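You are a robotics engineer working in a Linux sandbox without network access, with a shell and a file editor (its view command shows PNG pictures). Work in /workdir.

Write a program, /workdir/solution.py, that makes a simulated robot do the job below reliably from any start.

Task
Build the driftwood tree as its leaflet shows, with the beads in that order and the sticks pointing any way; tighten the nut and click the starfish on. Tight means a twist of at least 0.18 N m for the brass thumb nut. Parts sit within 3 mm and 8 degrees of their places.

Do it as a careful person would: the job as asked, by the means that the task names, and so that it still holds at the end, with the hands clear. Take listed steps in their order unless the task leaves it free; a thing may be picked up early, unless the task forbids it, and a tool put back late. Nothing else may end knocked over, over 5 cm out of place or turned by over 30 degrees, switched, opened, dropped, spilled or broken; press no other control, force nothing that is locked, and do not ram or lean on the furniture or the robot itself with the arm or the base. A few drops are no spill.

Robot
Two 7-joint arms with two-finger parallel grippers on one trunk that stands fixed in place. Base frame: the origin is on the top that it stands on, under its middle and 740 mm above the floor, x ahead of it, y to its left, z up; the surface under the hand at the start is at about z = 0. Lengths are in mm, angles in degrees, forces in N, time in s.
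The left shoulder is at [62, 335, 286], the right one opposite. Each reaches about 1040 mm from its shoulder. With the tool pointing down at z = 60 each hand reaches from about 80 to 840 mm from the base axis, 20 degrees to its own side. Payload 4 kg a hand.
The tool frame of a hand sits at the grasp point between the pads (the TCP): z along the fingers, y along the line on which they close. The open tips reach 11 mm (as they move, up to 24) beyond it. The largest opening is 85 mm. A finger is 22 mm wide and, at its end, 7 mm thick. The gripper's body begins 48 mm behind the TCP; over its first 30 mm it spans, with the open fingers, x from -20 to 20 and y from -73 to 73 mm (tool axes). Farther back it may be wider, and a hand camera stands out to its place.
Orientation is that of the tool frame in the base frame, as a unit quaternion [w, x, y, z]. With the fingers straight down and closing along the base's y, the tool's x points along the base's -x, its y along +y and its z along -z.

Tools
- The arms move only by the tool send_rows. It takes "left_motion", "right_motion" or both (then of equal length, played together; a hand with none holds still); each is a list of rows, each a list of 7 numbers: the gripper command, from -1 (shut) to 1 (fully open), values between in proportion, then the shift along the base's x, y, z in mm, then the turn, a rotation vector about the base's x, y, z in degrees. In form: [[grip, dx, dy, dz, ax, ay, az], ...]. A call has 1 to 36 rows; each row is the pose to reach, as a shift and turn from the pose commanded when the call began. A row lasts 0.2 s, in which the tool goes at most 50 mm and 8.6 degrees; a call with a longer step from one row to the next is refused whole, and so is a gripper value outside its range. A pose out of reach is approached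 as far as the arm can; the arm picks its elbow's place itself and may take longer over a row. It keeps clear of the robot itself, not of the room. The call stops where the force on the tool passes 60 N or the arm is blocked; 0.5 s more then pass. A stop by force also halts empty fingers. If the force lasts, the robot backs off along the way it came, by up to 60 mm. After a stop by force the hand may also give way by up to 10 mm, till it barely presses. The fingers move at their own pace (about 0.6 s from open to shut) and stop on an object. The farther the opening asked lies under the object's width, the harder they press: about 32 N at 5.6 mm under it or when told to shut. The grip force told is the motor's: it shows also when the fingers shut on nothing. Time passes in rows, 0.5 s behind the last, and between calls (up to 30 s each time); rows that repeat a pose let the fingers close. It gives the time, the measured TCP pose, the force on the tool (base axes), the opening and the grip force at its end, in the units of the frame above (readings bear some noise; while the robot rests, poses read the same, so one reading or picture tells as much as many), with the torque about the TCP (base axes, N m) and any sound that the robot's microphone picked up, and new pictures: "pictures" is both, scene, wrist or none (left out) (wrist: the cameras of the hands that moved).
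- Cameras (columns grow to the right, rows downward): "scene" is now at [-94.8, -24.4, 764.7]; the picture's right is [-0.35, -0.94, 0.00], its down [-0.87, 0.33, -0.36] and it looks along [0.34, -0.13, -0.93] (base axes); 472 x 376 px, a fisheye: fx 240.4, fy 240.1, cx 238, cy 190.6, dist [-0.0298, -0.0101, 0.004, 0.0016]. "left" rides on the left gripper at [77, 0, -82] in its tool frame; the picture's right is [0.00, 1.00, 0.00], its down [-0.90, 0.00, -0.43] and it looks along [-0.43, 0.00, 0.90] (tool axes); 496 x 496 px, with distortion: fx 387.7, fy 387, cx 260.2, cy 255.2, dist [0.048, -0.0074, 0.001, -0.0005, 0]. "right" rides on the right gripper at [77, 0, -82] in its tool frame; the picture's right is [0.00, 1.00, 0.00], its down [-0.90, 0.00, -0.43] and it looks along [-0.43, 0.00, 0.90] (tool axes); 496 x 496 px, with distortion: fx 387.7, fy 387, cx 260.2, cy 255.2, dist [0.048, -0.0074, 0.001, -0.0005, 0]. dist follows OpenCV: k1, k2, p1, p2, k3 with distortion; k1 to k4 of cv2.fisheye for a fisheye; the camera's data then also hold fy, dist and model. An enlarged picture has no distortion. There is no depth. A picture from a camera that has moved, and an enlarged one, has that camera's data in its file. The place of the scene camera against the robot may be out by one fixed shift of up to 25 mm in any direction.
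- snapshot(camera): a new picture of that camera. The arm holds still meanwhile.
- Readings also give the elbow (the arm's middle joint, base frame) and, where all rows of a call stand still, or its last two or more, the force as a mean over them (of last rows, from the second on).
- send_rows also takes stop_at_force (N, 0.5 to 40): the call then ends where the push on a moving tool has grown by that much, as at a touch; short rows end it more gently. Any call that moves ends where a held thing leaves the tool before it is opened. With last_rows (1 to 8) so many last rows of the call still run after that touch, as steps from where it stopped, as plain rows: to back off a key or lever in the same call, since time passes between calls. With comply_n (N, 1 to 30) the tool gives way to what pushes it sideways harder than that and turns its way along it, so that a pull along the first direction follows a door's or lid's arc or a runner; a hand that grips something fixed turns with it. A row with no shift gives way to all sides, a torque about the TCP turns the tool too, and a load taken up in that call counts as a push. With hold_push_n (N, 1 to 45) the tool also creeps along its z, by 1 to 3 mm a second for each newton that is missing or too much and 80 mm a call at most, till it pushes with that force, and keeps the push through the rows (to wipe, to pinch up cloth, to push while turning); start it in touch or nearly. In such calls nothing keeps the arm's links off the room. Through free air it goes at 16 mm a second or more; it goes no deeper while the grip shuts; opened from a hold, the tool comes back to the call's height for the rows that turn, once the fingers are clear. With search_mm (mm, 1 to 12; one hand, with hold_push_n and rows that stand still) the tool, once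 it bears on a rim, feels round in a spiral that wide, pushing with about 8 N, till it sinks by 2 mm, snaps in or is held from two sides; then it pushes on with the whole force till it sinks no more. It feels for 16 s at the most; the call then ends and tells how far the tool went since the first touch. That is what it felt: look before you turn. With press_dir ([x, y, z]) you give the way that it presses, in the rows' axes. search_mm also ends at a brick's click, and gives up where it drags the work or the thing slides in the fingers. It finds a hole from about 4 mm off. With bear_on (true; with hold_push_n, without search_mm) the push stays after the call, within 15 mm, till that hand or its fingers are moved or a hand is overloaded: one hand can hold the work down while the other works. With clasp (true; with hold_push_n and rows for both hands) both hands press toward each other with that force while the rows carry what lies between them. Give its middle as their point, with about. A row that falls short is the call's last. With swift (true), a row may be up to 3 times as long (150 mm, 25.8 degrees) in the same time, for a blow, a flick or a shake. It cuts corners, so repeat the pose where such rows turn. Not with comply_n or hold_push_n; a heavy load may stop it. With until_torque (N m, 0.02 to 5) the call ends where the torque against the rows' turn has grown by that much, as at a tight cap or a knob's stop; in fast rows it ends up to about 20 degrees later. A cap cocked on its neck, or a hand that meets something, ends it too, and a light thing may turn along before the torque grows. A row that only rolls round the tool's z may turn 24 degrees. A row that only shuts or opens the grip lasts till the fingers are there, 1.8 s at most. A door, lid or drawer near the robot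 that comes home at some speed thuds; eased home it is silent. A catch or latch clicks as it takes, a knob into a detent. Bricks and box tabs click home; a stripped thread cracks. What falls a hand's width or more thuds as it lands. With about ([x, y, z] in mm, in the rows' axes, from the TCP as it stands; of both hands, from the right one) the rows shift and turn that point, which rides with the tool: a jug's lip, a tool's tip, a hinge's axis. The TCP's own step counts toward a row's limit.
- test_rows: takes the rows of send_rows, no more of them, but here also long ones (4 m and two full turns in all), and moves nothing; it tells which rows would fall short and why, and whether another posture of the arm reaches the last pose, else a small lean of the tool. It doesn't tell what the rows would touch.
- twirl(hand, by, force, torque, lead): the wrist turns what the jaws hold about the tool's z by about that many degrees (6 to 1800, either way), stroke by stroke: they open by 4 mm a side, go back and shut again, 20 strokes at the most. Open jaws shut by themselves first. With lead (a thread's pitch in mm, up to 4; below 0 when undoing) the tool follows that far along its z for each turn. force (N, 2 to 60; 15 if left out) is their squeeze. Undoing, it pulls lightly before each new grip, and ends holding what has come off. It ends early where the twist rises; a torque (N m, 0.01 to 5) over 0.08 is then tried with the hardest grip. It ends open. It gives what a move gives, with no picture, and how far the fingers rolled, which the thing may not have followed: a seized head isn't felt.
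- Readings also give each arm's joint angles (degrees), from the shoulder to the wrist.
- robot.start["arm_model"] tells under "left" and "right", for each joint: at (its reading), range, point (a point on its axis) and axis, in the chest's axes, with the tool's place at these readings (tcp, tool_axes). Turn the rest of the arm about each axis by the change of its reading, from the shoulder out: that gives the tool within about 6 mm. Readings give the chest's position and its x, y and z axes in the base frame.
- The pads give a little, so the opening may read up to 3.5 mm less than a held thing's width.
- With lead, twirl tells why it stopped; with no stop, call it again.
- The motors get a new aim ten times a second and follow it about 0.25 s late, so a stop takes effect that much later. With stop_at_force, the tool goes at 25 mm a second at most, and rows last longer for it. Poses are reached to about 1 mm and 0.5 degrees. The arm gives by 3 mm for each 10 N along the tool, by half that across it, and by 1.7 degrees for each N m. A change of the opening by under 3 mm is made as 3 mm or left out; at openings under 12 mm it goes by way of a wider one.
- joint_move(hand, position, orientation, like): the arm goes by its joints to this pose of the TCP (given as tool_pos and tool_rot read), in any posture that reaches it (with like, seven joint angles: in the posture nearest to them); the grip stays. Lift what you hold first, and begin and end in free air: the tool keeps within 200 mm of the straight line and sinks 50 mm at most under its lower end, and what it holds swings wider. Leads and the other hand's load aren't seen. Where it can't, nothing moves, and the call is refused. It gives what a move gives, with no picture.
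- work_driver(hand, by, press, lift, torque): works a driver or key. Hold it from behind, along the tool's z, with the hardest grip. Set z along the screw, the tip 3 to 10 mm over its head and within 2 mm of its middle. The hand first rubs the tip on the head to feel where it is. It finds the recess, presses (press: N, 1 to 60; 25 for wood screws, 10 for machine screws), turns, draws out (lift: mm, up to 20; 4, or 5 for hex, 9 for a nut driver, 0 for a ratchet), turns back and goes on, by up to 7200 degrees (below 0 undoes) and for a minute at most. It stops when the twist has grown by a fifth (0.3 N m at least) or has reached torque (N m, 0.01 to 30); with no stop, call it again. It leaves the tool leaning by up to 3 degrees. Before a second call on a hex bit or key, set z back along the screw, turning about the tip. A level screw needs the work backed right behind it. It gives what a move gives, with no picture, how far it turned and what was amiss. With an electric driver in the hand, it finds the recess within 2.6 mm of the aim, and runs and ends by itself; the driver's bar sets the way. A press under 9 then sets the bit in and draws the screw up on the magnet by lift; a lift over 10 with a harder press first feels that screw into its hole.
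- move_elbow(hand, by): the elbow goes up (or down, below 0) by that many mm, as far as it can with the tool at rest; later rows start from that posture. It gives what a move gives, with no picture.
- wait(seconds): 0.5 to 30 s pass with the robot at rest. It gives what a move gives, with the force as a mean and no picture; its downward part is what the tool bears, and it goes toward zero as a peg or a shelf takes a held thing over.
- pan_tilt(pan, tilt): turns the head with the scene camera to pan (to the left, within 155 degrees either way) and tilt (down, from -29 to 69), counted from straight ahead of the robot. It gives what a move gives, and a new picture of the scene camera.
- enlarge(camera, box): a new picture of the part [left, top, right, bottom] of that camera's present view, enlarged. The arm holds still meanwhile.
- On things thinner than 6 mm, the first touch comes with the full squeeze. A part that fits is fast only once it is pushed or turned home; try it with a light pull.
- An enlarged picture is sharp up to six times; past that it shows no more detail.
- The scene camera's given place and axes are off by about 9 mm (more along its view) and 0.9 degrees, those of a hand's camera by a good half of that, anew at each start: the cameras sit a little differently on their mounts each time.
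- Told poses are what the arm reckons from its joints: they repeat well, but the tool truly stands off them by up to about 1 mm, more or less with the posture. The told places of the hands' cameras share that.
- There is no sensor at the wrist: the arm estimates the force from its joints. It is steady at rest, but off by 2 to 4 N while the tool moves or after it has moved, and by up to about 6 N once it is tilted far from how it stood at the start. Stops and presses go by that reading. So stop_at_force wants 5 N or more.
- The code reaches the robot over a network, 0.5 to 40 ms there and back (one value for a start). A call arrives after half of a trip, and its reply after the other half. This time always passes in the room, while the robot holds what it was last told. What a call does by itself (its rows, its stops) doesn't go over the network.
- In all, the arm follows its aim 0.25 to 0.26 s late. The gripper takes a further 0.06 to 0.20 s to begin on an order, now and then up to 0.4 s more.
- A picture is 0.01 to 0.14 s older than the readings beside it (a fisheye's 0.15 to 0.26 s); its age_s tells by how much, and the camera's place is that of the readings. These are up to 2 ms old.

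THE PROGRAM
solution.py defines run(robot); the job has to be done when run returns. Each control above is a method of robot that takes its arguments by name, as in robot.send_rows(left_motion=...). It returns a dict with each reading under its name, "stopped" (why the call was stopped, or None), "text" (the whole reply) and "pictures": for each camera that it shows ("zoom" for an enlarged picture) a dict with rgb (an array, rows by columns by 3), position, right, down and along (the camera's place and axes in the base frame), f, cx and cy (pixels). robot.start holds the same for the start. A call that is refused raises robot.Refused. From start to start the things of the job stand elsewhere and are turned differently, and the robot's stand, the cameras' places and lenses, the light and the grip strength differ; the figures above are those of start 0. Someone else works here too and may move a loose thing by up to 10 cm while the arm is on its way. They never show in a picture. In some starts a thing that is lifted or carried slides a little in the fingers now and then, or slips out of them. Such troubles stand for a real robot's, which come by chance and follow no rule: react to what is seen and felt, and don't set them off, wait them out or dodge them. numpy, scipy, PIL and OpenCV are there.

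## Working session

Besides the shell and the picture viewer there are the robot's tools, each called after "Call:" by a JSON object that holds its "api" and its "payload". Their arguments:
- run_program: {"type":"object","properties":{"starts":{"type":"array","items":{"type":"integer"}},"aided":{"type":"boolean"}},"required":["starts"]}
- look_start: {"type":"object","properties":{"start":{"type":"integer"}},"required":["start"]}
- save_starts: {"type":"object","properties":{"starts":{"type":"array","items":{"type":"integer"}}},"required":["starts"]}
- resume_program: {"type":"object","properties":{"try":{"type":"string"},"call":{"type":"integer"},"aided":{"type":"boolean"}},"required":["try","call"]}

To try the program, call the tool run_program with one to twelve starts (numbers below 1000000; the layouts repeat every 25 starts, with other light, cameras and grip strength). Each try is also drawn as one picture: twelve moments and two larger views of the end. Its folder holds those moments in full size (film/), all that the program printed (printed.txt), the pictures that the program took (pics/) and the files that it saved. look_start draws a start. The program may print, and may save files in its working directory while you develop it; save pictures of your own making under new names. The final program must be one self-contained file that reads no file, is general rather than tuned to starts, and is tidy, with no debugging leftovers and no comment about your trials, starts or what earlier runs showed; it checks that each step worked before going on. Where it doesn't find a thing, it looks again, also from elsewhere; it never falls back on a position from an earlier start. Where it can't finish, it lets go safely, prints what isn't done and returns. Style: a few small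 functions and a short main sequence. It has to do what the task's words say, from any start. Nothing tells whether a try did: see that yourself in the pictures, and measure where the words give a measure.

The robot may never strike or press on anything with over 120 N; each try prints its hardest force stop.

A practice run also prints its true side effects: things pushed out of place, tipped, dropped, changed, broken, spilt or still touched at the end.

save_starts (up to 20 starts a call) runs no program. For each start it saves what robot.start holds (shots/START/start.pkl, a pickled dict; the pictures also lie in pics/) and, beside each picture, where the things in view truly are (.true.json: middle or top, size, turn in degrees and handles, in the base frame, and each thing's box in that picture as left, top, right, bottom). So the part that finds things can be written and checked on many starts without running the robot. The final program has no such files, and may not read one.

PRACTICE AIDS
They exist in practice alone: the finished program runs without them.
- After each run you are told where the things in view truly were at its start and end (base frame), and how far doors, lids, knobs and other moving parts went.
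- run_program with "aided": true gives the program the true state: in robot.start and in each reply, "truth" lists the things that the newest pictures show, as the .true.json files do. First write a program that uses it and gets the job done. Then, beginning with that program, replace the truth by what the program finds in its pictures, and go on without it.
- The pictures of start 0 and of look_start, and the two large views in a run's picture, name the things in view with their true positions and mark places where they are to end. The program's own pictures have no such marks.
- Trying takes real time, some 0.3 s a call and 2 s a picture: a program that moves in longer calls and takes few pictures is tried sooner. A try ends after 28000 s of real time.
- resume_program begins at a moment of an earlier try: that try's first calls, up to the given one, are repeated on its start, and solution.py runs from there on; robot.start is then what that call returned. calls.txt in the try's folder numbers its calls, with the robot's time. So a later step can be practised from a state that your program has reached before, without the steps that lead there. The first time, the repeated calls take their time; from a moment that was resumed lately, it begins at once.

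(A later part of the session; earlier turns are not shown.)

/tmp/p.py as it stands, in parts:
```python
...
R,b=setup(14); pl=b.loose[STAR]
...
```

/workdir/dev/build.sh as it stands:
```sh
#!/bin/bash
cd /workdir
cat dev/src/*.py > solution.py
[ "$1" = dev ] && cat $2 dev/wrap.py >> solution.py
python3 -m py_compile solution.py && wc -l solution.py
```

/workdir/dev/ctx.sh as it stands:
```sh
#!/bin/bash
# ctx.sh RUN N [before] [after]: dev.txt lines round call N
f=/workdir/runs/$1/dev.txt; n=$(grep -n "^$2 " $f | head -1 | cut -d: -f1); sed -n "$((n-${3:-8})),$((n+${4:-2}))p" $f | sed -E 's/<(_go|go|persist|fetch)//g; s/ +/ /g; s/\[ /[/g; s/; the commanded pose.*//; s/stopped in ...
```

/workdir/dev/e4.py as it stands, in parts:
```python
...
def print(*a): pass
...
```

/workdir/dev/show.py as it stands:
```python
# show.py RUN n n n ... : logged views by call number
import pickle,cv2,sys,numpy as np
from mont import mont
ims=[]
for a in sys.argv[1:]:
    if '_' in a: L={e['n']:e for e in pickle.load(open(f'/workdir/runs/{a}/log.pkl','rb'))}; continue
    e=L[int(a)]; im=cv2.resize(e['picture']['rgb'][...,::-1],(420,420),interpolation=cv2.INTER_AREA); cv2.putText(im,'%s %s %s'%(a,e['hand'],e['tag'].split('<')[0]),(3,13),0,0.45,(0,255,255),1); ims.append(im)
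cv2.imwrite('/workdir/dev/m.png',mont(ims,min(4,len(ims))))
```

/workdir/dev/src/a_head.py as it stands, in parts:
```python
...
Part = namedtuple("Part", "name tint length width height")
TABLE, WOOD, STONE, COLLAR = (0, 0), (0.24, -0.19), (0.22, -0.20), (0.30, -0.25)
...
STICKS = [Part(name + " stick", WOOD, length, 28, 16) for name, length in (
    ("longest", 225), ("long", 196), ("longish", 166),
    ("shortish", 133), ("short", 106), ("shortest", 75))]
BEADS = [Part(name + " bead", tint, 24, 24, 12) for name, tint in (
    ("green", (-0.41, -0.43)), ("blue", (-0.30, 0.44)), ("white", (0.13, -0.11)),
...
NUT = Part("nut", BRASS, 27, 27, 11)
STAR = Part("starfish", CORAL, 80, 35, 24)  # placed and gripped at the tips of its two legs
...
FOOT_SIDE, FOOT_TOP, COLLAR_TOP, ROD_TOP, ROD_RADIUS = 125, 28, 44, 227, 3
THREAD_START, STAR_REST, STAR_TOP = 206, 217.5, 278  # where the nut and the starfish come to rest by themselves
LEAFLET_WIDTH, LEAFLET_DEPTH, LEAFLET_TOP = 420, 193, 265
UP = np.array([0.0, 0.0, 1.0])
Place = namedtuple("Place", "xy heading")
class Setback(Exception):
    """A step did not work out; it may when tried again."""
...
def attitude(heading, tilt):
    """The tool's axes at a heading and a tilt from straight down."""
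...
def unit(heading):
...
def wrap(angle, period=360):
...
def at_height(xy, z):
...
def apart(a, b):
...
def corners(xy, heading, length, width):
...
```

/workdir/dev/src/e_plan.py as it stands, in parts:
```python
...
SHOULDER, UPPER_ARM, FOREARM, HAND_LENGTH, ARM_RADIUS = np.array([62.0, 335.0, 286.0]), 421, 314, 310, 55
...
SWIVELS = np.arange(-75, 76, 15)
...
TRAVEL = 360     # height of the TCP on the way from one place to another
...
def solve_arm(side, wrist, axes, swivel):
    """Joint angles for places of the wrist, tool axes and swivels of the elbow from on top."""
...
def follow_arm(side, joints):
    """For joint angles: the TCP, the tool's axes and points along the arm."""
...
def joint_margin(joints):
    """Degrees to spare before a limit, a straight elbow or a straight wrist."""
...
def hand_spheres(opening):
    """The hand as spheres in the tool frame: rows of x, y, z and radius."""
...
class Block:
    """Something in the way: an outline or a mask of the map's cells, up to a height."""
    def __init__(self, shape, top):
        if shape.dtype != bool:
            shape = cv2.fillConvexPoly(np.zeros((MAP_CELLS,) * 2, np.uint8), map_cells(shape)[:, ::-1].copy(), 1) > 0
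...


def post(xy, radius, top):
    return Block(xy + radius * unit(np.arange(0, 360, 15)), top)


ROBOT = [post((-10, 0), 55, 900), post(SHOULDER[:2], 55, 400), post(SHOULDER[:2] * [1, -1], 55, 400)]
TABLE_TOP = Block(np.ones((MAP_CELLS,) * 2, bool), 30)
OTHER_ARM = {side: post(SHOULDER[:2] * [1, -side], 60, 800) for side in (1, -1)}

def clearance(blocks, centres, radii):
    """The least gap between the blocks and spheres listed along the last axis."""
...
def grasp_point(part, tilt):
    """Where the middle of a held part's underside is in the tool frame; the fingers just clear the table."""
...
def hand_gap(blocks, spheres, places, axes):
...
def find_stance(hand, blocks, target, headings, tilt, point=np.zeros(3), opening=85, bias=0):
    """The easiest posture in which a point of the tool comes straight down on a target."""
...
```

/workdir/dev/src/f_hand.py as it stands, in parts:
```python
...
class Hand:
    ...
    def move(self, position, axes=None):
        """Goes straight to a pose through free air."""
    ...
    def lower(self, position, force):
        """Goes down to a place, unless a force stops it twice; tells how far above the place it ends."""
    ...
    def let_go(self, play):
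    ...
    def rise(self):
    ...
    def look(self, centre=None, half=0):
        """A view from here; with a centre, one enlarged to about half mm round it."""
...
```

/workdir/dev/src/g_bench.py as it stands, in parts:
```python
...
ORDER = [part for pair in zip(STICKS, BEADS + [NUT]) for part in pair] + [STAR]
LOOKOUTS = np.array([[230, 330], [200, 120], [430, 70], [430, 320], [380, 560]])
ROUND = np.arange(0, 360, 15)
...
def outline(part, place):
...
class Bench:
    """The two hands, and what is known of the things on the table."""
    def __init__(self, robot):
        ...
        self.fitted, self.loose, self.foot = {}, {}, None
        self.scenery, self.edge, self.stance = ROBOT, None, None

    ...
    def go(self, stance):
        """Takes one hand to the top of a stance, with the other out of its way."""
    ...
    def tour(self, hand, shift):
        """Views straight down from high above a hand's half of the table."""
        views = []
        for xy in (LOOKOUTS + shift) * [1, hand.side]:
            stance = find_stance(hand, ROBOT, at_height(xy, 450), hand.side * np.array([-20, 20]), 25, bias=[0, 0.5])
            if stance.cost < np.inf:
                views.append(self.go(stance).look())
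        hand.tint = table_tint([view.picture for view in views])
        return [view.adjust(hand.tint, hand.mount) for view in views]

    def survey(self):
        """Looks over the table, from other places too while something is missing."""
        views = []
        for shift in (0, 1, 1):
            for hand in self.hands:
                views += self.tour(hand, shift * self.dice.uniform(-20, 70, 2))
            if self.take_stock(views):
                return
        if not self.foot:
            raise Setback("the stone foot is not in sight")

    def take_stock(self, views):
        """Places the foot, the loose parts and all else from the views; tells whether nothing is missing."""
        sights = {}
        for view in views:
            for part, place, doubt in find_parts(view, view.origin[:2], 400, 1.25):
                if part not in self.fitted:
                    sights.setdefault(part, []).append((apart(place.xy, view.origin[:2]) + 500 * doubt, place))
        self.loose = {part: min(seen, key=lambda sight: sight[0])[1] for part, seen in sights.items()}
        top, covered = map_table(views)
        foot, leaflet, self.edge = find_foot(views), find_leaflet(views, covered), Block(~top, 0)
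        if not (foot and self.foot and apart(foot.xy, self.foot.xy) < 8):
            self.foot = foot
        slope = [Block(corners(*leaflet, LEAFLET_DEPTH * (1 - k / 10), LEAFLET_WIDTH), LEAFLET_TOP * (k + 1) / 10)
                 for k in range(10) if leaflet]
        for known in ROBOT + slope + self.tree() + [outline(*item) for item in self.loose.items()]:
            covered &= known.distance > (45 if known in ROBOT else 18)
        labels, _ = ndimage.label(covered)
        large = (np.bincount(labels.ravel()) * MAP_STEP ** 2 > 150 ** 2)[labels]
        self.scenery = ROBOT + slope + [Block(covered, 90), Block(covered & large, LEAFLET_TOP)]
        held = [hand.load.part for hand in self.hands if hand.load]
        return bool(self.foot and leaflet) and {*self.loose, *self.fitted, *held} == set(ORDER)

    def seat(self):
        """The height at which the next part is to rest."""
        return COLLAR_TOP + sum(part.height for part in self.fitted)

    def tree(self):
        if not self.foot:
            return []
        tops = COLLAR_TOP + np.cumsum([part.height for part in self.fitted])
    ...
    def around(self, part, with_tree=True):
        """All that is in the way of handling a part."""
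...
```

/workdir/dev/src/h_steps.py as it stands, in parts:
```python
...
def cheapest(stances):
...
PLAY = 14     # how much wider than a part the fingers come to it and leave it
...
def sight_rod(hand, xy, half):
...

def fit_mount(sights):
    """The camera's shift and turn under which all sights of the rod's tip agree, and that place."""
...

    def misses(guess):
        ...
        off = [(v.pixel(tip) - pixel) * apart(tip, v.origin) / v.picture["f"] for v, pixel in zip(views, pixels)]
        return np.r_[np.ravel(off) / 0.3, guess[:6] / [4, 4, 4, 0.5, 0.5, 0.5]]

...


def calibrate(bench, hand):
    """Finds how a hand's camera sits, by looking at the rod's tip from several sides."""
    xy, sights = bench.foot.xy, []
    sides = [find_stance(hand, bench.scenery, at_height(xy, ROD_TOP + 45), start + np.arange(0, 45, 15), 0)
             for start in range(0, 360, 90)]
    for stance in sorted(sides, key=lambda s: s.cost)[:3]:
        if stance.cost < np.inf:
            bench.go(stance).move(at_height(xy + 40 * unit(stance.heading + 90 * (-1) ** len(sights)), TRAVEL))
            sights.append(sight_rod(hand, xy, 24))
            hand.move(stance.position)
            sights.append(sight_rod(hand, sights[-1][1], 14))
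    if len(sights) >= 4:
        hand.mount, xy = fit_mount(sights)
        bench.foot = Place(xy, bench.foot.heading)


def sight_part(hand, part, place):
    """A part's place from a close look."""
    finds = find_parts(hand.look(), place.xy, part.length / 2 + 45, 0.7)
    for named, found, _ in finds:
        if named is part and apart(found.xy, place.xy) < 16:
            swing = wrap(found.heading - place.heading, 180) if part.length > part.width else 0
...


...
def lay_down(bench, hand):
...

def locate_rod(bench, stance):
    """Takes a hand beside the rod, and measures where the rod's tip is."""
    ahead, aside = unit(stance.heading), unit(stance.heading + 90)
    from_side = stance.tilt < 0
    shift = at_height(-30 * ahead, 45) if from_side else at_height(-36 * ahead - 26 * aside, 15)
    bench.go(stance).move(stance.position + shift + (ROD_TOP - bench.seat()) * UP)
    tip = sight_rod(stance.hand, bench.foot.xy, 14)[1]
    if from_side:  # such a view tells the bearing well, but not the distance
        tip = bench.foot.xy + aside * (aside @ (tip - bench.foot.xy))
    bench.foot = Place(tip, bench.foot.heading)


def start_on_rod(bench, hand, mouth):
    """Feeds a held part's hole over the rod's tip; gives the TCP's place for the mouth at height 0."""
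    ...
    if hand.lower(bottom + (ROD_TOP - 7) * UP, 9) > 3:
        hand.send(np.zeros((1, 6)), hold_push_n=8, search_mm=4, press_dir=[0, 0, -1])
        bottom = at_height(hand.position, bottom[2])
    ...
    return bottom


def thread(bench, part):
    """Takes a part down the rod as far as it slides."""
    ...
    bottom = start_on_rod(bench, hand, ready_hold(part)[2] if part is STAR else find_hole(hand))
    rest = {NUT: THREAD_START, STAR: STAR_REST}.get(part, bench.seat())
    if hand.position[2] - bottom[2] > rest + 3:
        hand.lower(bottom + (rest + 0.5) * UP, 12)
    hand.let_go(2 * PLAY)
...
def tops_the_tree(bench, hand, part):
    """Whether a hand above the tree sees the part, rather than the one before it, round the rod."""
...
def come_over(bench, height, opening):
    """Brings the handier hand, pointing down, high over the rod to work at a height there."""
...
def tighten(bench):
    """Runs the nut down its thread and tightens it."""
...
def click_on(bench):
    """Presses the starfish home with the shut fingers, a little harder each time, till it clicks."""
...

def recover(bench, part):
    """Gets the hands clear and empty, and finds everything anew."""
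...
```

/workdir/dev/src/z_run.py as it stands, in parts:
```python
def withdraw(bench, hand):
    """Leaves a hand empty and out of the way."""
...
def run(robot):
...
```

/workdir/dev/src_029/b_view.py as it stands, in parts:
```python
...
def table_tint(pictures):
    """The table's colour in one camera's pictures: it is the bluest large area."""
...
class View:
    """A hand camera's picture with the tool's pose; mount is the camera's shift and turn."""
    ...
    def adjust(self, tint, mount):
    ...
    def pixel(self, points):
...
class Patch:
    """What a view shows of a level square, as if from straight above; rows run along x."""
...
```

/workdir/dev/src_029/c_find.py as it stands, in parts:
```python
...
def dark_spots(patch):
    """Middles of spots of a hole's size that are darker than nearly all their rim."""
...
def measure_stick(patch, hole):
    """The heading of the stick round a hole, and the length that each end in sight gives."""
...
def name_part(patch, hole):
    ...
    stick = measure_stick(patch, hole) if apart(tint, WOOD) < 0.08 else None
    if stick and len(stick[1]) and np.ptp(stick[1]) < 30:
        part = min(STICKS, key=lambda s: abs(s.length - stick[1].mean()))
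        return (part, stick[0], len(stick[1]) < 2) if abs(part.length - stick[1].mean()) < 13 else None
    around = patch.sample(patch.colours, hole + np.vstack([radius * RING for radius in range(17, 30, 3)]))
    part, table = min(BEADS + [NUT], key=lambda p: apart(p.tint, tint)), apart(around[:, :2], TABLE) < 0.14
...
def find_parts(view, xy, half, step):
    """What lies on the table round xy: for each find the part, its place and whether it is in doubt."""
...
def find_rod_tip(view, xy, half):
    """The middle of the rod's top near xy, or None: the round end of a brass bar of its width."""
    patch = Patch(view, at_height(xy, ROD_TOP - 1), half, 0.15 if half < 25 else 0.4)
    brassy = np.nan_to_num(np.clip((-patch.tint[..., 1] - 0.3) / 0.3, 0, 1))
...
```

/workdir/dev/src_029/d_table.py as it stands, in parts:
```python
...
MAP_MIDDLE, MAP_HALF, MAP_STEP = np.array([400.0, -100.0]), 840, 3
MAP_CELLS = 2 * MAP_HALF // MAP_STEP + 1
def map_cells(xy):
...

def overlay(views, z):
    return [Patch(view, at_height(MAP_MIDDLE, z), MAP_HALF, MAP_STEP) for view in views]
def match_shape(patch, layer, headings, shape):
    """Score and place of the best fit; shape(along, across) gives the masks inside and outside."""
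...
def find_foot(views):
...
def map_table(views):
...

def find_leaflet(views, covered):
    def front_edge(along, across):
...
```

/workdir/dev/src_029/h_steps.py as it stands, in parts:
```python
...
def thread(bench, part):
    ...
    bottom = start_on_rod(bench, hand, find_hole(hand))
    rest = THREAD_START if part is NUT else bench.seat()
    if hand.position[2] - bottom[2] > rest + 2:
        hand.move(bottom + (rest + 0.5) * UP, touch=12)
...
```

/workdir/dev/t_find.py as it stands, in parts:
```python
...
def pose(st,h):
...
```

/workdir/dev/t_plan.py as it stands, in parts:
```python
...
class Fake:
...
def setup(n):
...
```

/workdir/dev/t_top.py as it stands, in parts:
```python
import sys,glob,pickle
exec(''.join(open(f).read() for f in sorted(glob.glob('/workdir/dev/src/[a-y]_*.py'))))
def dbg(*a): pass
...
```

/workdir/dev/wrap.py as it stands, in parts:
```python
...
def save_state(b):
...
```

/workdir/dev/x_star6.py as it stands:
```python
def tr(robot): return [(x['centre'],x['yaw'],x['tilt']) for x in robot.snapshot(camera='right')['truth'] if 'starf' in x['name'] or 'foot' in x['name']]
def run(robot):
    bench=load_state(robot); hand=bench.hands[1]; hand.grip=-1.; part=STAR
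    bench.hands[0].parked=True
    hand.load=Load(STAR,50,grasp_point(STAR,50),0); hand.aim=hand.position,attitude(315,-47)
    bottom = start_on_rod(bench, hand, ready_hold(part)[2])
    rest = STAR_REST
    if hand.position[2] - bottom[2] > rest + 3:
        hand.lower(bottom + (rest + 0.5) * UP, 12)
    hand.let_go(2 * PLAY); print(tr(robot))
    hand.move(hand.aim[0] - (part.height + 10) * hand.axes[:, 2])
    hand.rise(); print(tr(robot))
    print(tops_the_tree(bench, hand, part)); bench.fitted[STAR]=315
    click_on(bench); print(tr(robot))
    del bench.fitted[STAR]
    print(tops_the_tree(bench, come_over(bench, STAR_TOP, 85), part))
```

View /workdir/dev/m.png

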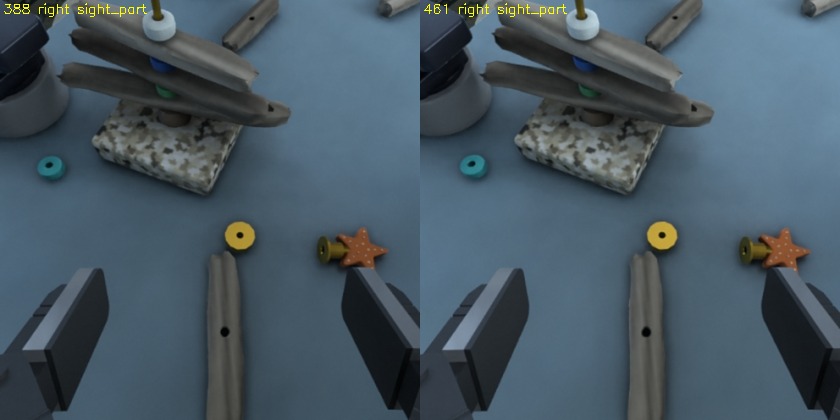

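```bash
cd /workdir && cat > dev/t_state.py <<'P'
# offline: load RUN's state.pkl into a fake bench
import sys
RUN=sys.argv[1]; sys.argv=['x']
exec(open('/workdir/dev/t_plan.py').read().split("if __name__")[0])
np.set_printoptions(precision=0,suppress=True,linewidth=200)
s=pickle.load(open(f'/workdir/runs/{RUN}/state.pkl','rb')); P={p.name:p for p in ORDER}
R=Fake(); b=Bench(R)
b.fitted={P[k]:v for k,v in s['fitted'].items()}; b.loose={P[k]:Place(*v) for k,v in s['loose'].items()}; b.foot=Place(*s['foot'])
b.scenery=ROBOT+[Block(m,t) for m,t in s['scenery'][3:]]; b.edge=Block(s['edge'],0)
def draw():
    H=np.zeros((MAP_CELLS,)*2)
    for k in b.around(None): H=np.maximum(H,(k.distance==0)*min(k.top+40,300))
    im=cv2.applyColorMap(np.uint8(H*255/300),cv2.COLORMAP_JET); im[b.edge.distance==0]//=2
    cv2.imwrite('/workdir/dev/m.png',cv2.resize(im[100:460][::-1,::-1],None,fx=2,fy=2,interpolation=0))
def why(part):
  pl=b.loose[part]; blocks=b.around(part); print(pl)
  for hand in b.hands:
   for skew in (0,180):
    for tilt in (0,25,50):
        axes=attitude(pl.heading+skew,tilt); pos=at_height(pl.xy,0)-axes@grasp_point(part,tilt)
        places=np.linspace(at_height(pos,360),pos,6)
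        joints=solve_arm(hand.side,(places-310*axes[:,2])[:,None],axes,SWIVELS)
        gaps=[hand_gap([k],hand_spheres(49),places,axes).min() for k in blocks]
        print(hand.name,skew,tilt,'gap',np.argmin(gaps),round(min(gaps)),'jm',joint_margin(joints).min(0).max().round(),'arm',clearance(blocks+[OTHER_ARM[hand.side]],follow_arm(hand.side,joints)[2],55).min(0).max().round())
P
cat dev/t_state.py > /tmp/p.py; echo "draw(); why(STAR); print([ (h.name,rod_stance(b,h,STAR).cost) for h in b.hands])" >> /tmp/p.py; python3 /tmp/p.py 031_start242; grep stance runs/031_start242/dev.txt | tail -3
```

```text
Place(xy=array([ 477., -588.]), heading=np.float64(90.35570669030665))
left 0 0 gap 13 -14 jm -15.0 arm 90.0
left 0 25 gap 13 -14 jm -15.0 arm 77.0
left 0 50 gap 13 -6 jm -31.0 arm 70.0
left 180 0 gap 13 -14 jm -15.0 arm 90.0
left 180 25 gap 13 -11 jm -15.0 arm 106.0
left 180 50 gap 13 -11 jm -15.0 arm 76.0
right 0 0 gap 13 -14 jm 27.0 arm 100.0
right 0 25 gap 13 -14 jm 9.0 arm 117.0
right 0 50 gap 13 -6 jm -7.0 arm 120.0
right 180 0 gap 13 -14 jm 27.0 arm 100.0
right 180 25 gap 13 -11 jm 34.0 arm 90.0
right 180 50 gap 13 -11 jm 18.0 arm 29.0
[('left', np.float64(0.428000422414376)), ('right', np.float64(0.2850758789290664))]
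   stance right cost 0.2 head 20.0 tilt 25 [ 430. -320.  450.] [ 42 -12  36  94   1  72  15]
   stance right cost 4.2 head 20.0 tilt 25 [ 380. -560.  450.] [ 59  -9 101  83 -13  84  63]
   stance left cost inf head 90.4 tilt 0.0 [ 477.4 -588.3   24.2] [  66   69  -75    0   75  111 -156]
```

View /workdir/dev/m.png

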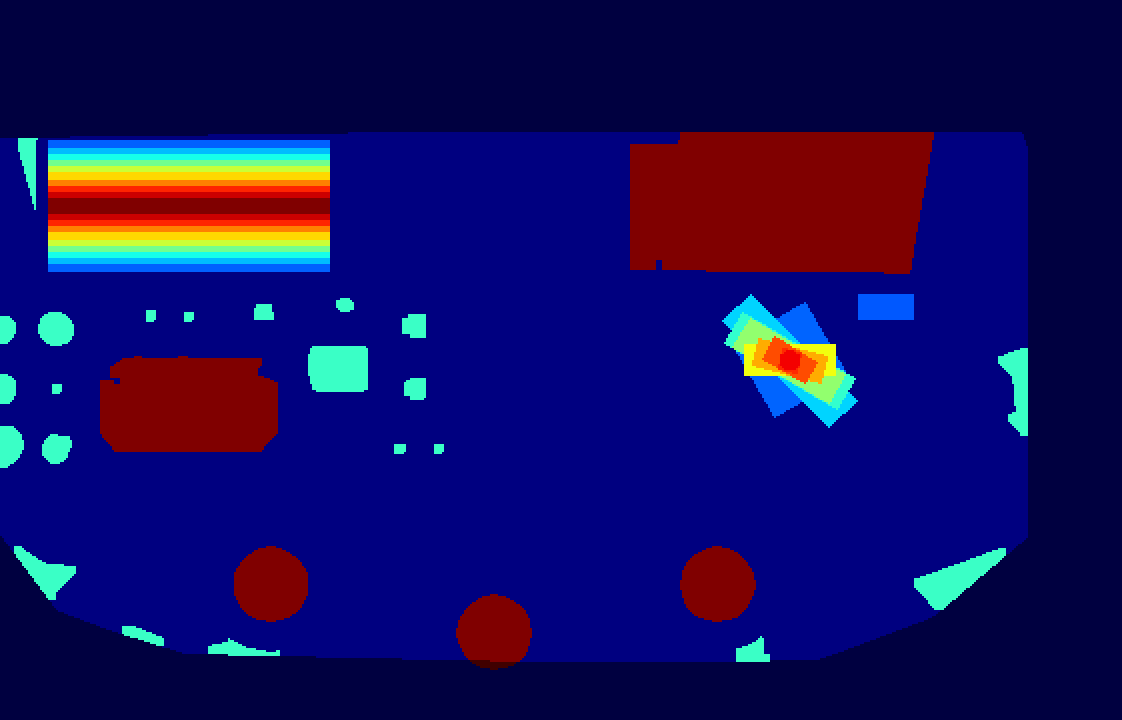

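```bash
cd /workdir && python3 - <<'P'
def sub(f,a,b):
    s=open(f).read(); assert s.count(a)==1,(f,a,s.count(a)); open(f,'w').write(s.replace(a,b))
def between(f,a,b,new):
    s=open(f).read(); i=s.index(a); j=s.index(b,i) if b else len(s); open(f,'w').write(s[:i]+new+s[j:])
A,C,D,E,G,H,Z=['dev/src/'+n+'.py' for n in 'a_head c_find d_table e_plan g_bench h_steps z_run'.split()]
between(D,'def find_leaflet',None,'''def find_leaflets(views, covered):
    """The places of the leaflets that stand like tents at the back of the table."""
    def front_edge(along, across):
        out = np.maximum(-along, abs(across) - LEAFLET_WIDTH / 2)
        return (out < 0) & (along < 50), (out > 0) & (out < 20) & (along < 50)

    patch, rest, places = overlay(views[:1], 0)[0], np.uint8(covered), []
    while True:
        score, edge = match_shape(patch, rest, range(-30, 31, 2), front_edge)
        if score < 0.6:
            return places
        places.append(Place(edge.xy + unit(edge.heading) * (LEAFLET_DEPTH / 2 - 4), edge.heading))
        rest[map_mask(corners(*places[-1], 2 * LEAFLET_DEPTH, LEAFLET_WIDTH))] = 0
''')
sub(D,'''def overlay(''','''def map_mask(outline):
    return cv2.fillConvexPoly(np.zeros((MAP_CELLS,) * 2, np.uint8), map_cells(outline)[:, ::-1].copy(), 1) > 0


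def overlay(''')
between(E,'        if shape.dtype != bool:','\n\ndef post','''        mask = shape if shape.dtype == bool else map_mask(shape)
        self.top, self.distance = top, MAP_STEP * cv2.distanceTransform(np.uint8(~mask), cv2.DIST_L2, 5).clip(0, 999)
''')
sub(E,'post(SHOULDER[:2] * [1, -side], 60, 800)','post(SHOULDER[:2] * [1, -side], 75, 800)')
sub(A,'''BEADS = [''','''SOME_STICK = Part("stick", WOOD, 0, 28, 16)  # one whose length cannot be told
BEADS = [''')
sub(C,'''    if stick and len(stick[1]) and np.ptp(stick[1]) < 30:
        part = min(STICKS, key=lambda s: abs(s.length - stick[1].mean()))
        return (part, stick[0], len(stick[1]) < 2) if abs(part.length - stick[1].mean()) < 13 else None
''','''    if stick:
        heading, lengths = stick
        fitting = [s for s in STICKS if len(lengths) and np.ptp(lengths) < 30 and abs(s.length - lengths.mean()) < 13]
        return (fitting + [SOME_STICK])[0], heading, len(lengths) < 2
''')
between(G,'    def survey(self)','    def seat(self)','''    def survey(self):
        """Looks over the table, from other places too while something is missing."""
        self.views = []
        for shift in (0, 1, 1):
            for hand in self.hands:
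                self.tour(hand, shift * self.dice.uniform(-20, 70, 2))
            if self.take_stock():
                return
        if not self.foot:
            raise Setback("the stone foot is not in sight")

    def take_stock(self):
        """Places the foot, the loose parts and all else from the views; tells whether nothing is missing."""
        views = [view.adjust(hand.tint, hand.mount) for hand, view in self.views]
        sights = [(apart(place.xy, view.origin[:2]) + 500 * doubt, part, place)
                  for view in views for part, place, doubt in find_parts(view, view.origin[:2], 400, 1.25)]
        wanted = set(ORDER) - {*self.fitted, *(hand.load.part for hand in self.hands if hand.load)}
        self.loose = {}
        for _, part, place in sorted(sights, key=lambda sight: sight[0]):
            if part in wanted and all(apart(place.xy, other.xy) > 20 for other in self.loose.values()):
                self.loose[part] = place
                wanted.remove(part)
        foot = find_foot(views)
        if not (foot and self.foot and apart(foot.xy, self.foot.xy) < 8):
            self.foot = foot
        self.map_scenery(views)
        return bool(self.foot) and not wanted

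    def map_scenery(self, views):
        """Takes whatever else covers the table as in the way; the larger, the taller."""
        top, covered = map_table(views)
        slopes = [Block(corners(*leaflet, LEAFLET_DEPTH * (1 - k / 10), LEAFLET_WIDTH), LEAFLET_TOP * (k + 1) / 10)
                  for leaflet in find_leaflets(views, covered) for k in range(10)]
        for known in ROBOT + slopes + self.tree() + [outline(*item) for item in self.loose.items()]:
            covered &= known.distance > (45 if known in ROBOT else 18)
        labels, _ = ndimage.label(covered)
        large = (np.bincount(labels.ravel()) * MAP_STEP ** 2 > 150 ** 2)[labels]
        self.scenery = ROBOT + slopes + [Block(covered, 90), Block(covered & large, LEAFLET_TOP)]
        self.edge = Block(~top, 0)

''')
between(G,'        views = []\n        for xy in','    def survey','''        for xy in (LOOKOUTS + shift) * [1, hand.side]:
            stance = find_stance(hand, ROBOT, at_height(xy, 450), hand.side * np.array([-20, 20]), 25, bias=[0, 0.5])
            if stance.cost < np.inf:
                self.views.append((hand, self.go(stance).look()))
        hand.tint = table_tint([view.picture for taker, view in self.views if taker is hand])

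''')
sub(G,'self.scenery, self.edge, self.stance = ROBOT, None, None','self.views, self.scenery, self.edge, self.stance = [], ROBOT, None, None')
sub(H,'guess[:6] / [4, 4, 4, 0.5, 0.5, 0.5]','guess[:6] / [4, 4, 8, 0.5, 0.5, 0.5]')
between(H,'def calibrate','def sight_part','''def calibrate(bench, hand):
    """Finds how a hand's camera sits, by looking at the rod's tip from several sides."""
    xy, sights, bias = bench.foot.xy, [], np.zeros(len(ROUND))
    for side in (1, -1, 1):
        above = at_height(xy, ROD_TOP + 45)
        stance = cheapest(find_stance(hand, bench.scenery, above, ROUND, tilt, bias=bias + tilt / 40) for tilt in (0, 45))
        if stance.cost == np.inf:
            return
        bias += 5 * np.exp(-(wrap(ROUND - stance.heading) / 70) ** 2)
        aside = side * unit(stance.heading + 90)
        bench.go(stance).move(at_height(xy + 35 * aside, TRAVEL))
        sights.append(sight_rod(hand, xy, 24))
        hand.move(above - at_height(30 * aside, 0))
        sights.append(sight_rod(hand, sights[-1][1], 18))
    hand.mount, xy = fit_mount(sights)
    bench.foot = Place(xy, bench.foot.heading)


''')
sub(H,'''        if named is part and apart''','''        if (named is part or named is SOME_STICK and part in STICKS) and apart''')
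between(H,'def locate_rod','def start_on_rod','''def locate_rod(bench, stance):
    """Takes a hand beside the rod, and measures where the rod's tip is; a look from the side only checks that."""
    ahead, aside = unit(stance.heading), unit(stance.heading + 90)
    shift = at_height(-36 * ahead - 26 * aside, 15) if stance.tilt >= 0 else at_height(-30 * ahead, 45)
    bench.go(stance).move(stance.position + shift + (ROD_TOP - bench.seat()) * UP)
    tip = sight_rod(stance.hand, bench.foot.xy, 14)[1]
    dbg("   rod off", ahead @ (tip - bench.foot.xy), aside @ (tip - bench.foot.xy))
    if stance.tilt >= 0 or abs(aside @ (tip - bench.foot.xy)) > 4:
        bench.foot = Place(tip, bench.foot.heading)


''')
sub(H,'search_mm=4','search_mm=3')
sub(H,'''    rest = {NUT: THREAD_START, STAR: STAR_REST}.get(part, bench.seat())
''','''    rest = THREAD_START if part is NUT else bench.seat()
''')
sub(H,'hand.lower(bottom + (rest + 0.5) * UP, 12)','hand.lower(bottom + (rest + 0.5) * UP, 7 if part is STAR else 12)')
sub(A,'THREAD_START, STAR_REST, STAR_TOP = 206, 217.5, 278  # where the nut and the starfish come to rest by themselves',
 'THREAD_START, STAR_TOP = 206, 278  # how far the nut slides down, and how high the starfish stands')
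between(H,'def recover',None,'''def fit(bench, part):
    """Puts a part on the tree, and makes the nut and the starfish fast."""
    if part not in bench.fitted:
        thread(bench, part)
    if part is NUT:
        tighten(bench)
    if part is STAR:
        click_on(bench)


def recover(bench, part):
    """Gets the hands clear and empty, and finds everything anew, the part in work too."""
    for hand in bench.hands:
        if not hand.load:
            hand.let_go(PLAY)
        hand.rise()
    bench.fitted.pop(part, None)
    bench.survey()
    for hand in bench.hands:
        if hand.load:
            return lay_down(bench, hand)
    if part is STAR or part in ORDER and part not in bench.loose:
        if tops_the_tree(bench, come_over(bench, STAR_TOP, 85), part):
            bench.fitted[part] = bench.stance.heading
            bench.loose.pop(part, None)


def persist(bench, step, subject):
    """Does a step, and after a setback looks round and tries again another way."""
    for hand in bench.hands:
        hand.shunned.clear()
    for attempt in range(8):
        try:
            if attempt:
                recover(bench, subject)
            return step(bench, subject)
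        except Setback as setback:
            trouble = setback
            if bench.stance:
                bench.stance.hand.shunned.append(bench.stance)
    raise trouble
''')
between(Z,'def run',None,'''def run(robot):
    bench, to_do = Bench(robot), list(ORDER)
    try:
        bench.survey()
        for hand in bench.hands:
            persist(bench, calibrate, hand)
        bench.take_stock()
        while to_do:
            persist(bench, fit, to_do[0])
            del to_do[0]
    except Setback as setback:
        print(f"Stopped: {setback}. Not fitted:", ", ".join(part.name for part in to_do))
    for hand in bench.hands:
        withdraw(bench, hand)
    save_state(bench)
''')
P
cat > /tmp/v.py <<'P'
import sys,glob,pickle
exec(''.join(open(f).read() for f in sorted(glob.glob('/workdir/dev/src/[a-y]_*.py'))))
L={e['n']:e for e in pickle.load(open('/workdir/runs/031_start242/log.pkl','rb'))}
V=lambda e:View(e['picture'],e['pose'],e['opening'],e['tint'],e['mount'])
for n in (49,227):
    v=V(L[n]); xy=(v.pose[0]+v.pose[1]@grasp_point(STICKS[0],8))[:2]
    p=Patch(v,at_height(xy,12),160,.7)
    print(n,xy.round(),[(h.round(),measure_stick(p,h)) for h in dark_spots(p)])
e=L[384]; v=V(e); xy=e['args'][0][:2]
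patch = Patch(v, at_height(xy, ROD_TOP - 1), 14, 0.15)
brassy = np.nan_to_num(np.clip((-patch.tint[..., 1] - 0.3) / 0.3, 0, 1))
cv2.imwrite('/workdir/dev/m.png',cv2.resize(np.hstack([brassy,patch.seen])*255,None,fx=2,fy=2)); print(xy,v.pose[0])
P
python3 /tmp/v.py;  W=200 dev/ctx.sh 031_start242 383 3 2
```

```text
49 [ 379. -210.] [(array([ 305., -253.]), None), (array([ 311., -239.]), None), (array([ 315., -242.]), None), (array([ 318., -245.]), None), (array([ 379., -202.]), (91.72848797766883, array([210.]))), (array([ 386., -360.]), None), (array([ 408., -348.]), (87.12239490629239, array([16.]))), (array([ 460., -242.]), None), (array([ 465., -238.]), None), (array([ 472., -250.]), None), (array([ 507., -363.]), None), (array([ 507., -355.]), None), (array([ 507., -342.]), None), (array([ 507., -326.]), None), (array([ 507., -320.]), None), (array([ 507., -315.]), None)]
227 [ 150. -108.] [(array([ 130., -231.]), None), (array([ 148., -109.]), (77.78368077215669, array([148., 156.])))]
[ 396.77432633 -444.94960601] [ 383.6 -392.3  267.2]
380 r hop<swing<locate_rod [297.8 -622.2 363.9] w 22.8 F [0.4 -1.9 5.6] q [21 28 60 92 25 84 -106] 
381 r hop<swing<locate_rod [385.6 -485.1 361.3] w 22.8 F [-1.1 -0.8 4.2] q [50 27 61 96 25 84 -108] 
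382 r hop<swing<locate_rod [399.7 -434.2 360.3] w 22.8 F [-1.2 0.1 5.8] q [59 26 62 97 26 84 -108] 
383 r move<locate_rod<thread [383.6 -392.3 267.2] w 22.8 F [0.3 1.2 6.2] q [62 34 58 106 19 74 -118] 
 SETBACK the rod's tip is not where it was
385 l set_opening<let_go<recover [329.9 559.8 459.6] w 74.9 F [0. 0.9 0.2] q [-49 -10 2 93 -13 76 32] [ WARN:0@0.700] global loadsave.cpp:1063 imwrite_ Unsupported depth image for selected encoder is fallbacked to CV_8U.
```

View /workdir/dev/m.png

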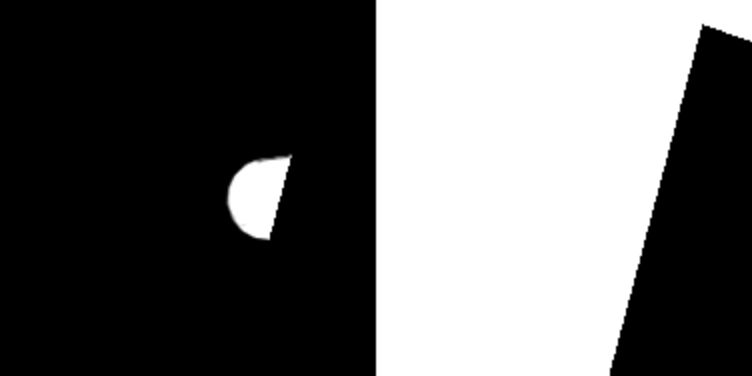

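```bash
cd /workdir && sed -i 's/patch = Patch(view, at_height(xy, ROD_TOP - 1), half, 0.15 if half < 25 else 0.4)/patch = Patch(view, at_height(xy, ROD_TOP - 1), half, 0.15, fingers=True)/' dev/src/c_find.py && cat > /tmp/p.py <<'P'
import sys; sys.argv=['x']
exec(open('/workdir/dev/t_plan.py').read().split("if __name__")[0])
go0=Bench.go; log=[]
def go(s,st): log.append(st); return go0(s,st)
Bench.go=go
fit_mount=lambda s:(np.zeros(6),s[0][1])
for n in range(25):
    R,b=setup(n); out=[]
    for h in b.hands:
        log.clear(); calibrate(b,h); out.append(' '.join('%d/%d:%.1f'%(s.heading,s.tilt,s.cost) for s in log))
    print(n,b.foot.xy,' | '.join(out))
P
python3 /tmp/p.py; seq 0 24 | xargs -P 2 -I{} python3 dev/t_plan.py {} > /tmp/plan.txt; sort -n /tmp/plan.txt | grep -E '\*|:[0-9][0-9]'
```

```text
0 [306. -57.] 285/0:0.2 75/0:0.5 180/0:1.7 | 75/0:0.1 270/0:0.5 165/0:2.1
1 [173.  51.] 270/0:0.2 60/0:0.5 165/0:1.8 | 120/0:0.3 330/0:0.6 225/0:1.9
2 [315. -27.] 285/0:0.2 90/0:0.5 195/0:2.1 | 75/0:0.1 270/0:0.5 165/0:2.1
3 [325. -62.] 285/0:0.2 90/0:0.5 195/0:2.2 | 90/0:0.1 285/0:0.5 180/0:2.1
4 [345. -49.] 255/0:0.2 60/0:0.5 165/0:2.2 | 75/0:0.1 270/0:0.5 165/0:2.1
5 [343. -53.] 270/0:0.2 75/0:0.5 180/0:2.2 | 90/0:0.1 285/0:0.5 180/0:2.1
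6 [ 325. -113.] 300/0:0.3 90/0:0.5 195/0:1.8 | 60/0:0.1 255/0:0.5 150/0:2.1
7 [337. -13.] 270/0:0.2 75/0:0.5 180/0:2.1 | 75/0:0.2 270/0:0.5 165/0:2.1
8 [280. -57.] 285/0:0.2 75/0:0.5 180/0:1.7 | 90/0:0.1 285/0:0.5 180/0:2.1
9 [333.   3.] 285/0:0.2 90/0:0.5 195/0:2.1 | 75/0:0.2 270/0:0.5 165/0:2.1
10 [ 319. -389.] 255/45:1.3 315/45:4.3 240/45:8.1 | 30/0:0.2 240/0:0.5 135/0:1.7
11 [207. -71.] 240/0:0.2 30/0:0.5 135/0:1.7 | 90/0:0.1 300/0:0.5 195/0:1.6
12 [ 194. -411.] 240/45:2.0 225/45:6.8 240/45:11.7 | 15/0:0.4 210/0:0.8 90/0:2.7
13 [309.  28.] 285/0:0.1 90/0:0.5 195/0:2.1 | 75/0:0.2 270/0:0.5 165/0:2.1
14 [296.   4.] 285/0:0.1 90/0:0.5 195/0:2.1 | 75/0:0.1 285/0:0.5 180/0:1.7
15 [391. -83.] 240/0:0.3 45/0:0.6 150/0:2.2 | 60/0:0.2 255/0:0.5 150/0:2.1
16 [ 195. -281.] 225/45:1.4 285/45:5.0 195/45:7.1 | 60/0:0.5 270/0:1.0 150/0:2.5
17 [ 398. -440.] 285/45:1.4 315/45:5.8 270/45:9.7 | 15/0:0.1 210/0:0.5 105/0:2.1
18 [396. -15.] 300/0:0.2 105/0:0.5 210/0:2.1 | 60/0:0.2 255/0:0.5 150/0:2.1
19 [298. -62.] 285/0:0.2 75/0:0.5 180/0:1.7 | 90/0:0.1 285/0:0.5 180/0:2.1
20 [350.  -4.] 285/0:0.2 90/0:0.5 195/0:2.1 | 75/0:0.2 270/0:0.5 165/0:2.1
21 [354. -92.] 300/0:0.3 90/0:0.5 195/0:1.8 | 60/0:0.1 255/0:0.5 150/0:2.1
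22 [276.  12.] 270/0:0.1 75/0:0.5 180/0:2.1 | 90/0:0.1 285/0:0.5 180/0:2.1
23 [167. 106.] 270/0:0.2 75/0:0.5 180/0:2.2 | 135/0:0.3 345/0:0.6 240/0:1.9
24 [342.  22.] 270/0:0.2 75/0:0.5 180/0:2.1 | 90/0:0.2 285/0:0.5 180/0:2.1
14 r r r r l r r8:0/r8:1/r50:1/r50:1 r l l r l l25:13/l25:1/r50:1/r-47:0 4s 207
```

```bash
cd /workdir && cat > dev/ed.py <<'P'
def sub(f,a,b):
    s=open(f).read(); assert s.count(a)==1,(f,a,s.count(a)); open(f,'w').write(s.replace(a,b))
def between(f,a,b,new):
    s=open(f).read(); i=s.index(a); j=s.index(b,i) if b else len(s); open(f,'w').write(s[:i]+new+s[j:])
A,B,C,D,E,F,G,H,Z=['/workdir/dev/src/'+n+'.py' for n in 'a_head b_view c_find d_table e_plan f_hand g_bench h_steps z_run'.split()]
P
PYTHONPATH=dev python3 - <<'P'
from ed import *
between(H,'def fit_mount','def sight_part','''def circle_rod(bench, hand):
    """Sights of the rod's tip from near and far, on sides as unlike as the hand can reach."""
    xy, sights, bias = bench.foot.xy, [], np.zeros(len(ROUND))
    for side in (1, -1, 1):
        above = at_height(xy, ROD_TOP + 45)
        stance = cheapest(find_stance(hand, bench.scenery, above, ROUND, tilt, bias=bias + tilt / 40) for tilt in (0, 45))
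        if stance.cost < np.inf:
            bias += 5 * np.exp(-(wrap(ROUND - stance.heading) / 70) ** 2)
            aside = side * unit(stance.heading + 90)
            bench.go(stance).move(at_height(xy + 35 * aside, TRAVEL))
            sights.append(sight_rod(hand, xy, 24))
            hand.move(above - at_height(30 * aside, 0))
            sights.append(sight_rod(hand, sights[-1][1], 18))
    return sights


def fit_mount(sights, xy, doubt):
    """The camera's shift and turn under which all sights of the rod's tip agree, and that place near xy."""
    pixels, usual = [view.pixel(at_height(tip, ROD_TOP - 1)) for view, tip in sights], np.r_[np.zeros(6), xy]

    def misses(guess):
        tip = at_height(guess[6:], ROD_TOP - 1)
        views = [view.adjust(view.tint[:2], guess[:6]) for view, _ in sights]
        off = [(v.pixel(tip) - pixel) * apart(tip, v.origin) / v.picture["f"] for v, pixel in zip(views, pixels)]
        return np.r_[(guess - usual) / [4, 4, 8, 0.5, 0.5, 0.5, doubt, doubt], np.ravel(off) / 0.3]

    solution = least_squares(misses, usual, loss="soft_l1")
    dbg("   mount", solution.x, solution.fun[6:] * 0.3)
    if abs(solution.fun[6:]).max() > 6:
        raise Setback("the sights of the rod's tip disagree")
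    return solution.x[:6], solution.x[6:]


def calibrate(bench):
    """Finds how the hand cameras sit; the nearer hand goes first, and places the rod for the other."""
    for hand, doubt in zip(sorted(bench.hands, key=lambda h: -h.side * bench.foot.xy[1]), (20, 1)):
        hand.mount, xy = fit_mount(circle_rod(bench, hand), bench.foot.xy, doubt)
        bench.foot = Place(xy, bench.foot.heading)
    bench.take_stock()


''')
sub(H,'def recover(bench, part):','def recover(bench, part=None):')
sub(H,'part is STAR or part in ORDER and part not in bench.loose','part is STAR or part and part not in bench.loose')
sub(H,'def persist(bench, step, subject):','def persist(bench, step, *part):')
sub(H,'recover(bench, subject)','recover(bench, *part)')
sub(H,'step(bench, subject)','step(bench, *part)')
sub(Z,'''        for hand in bench.hands:
            persist(bench, calibrate, hand)
        bench.take_stock()
''','''        persist(bench, calibrate)
''')
P
dev/build.sh dev
```

```text
1132 solution.py
```

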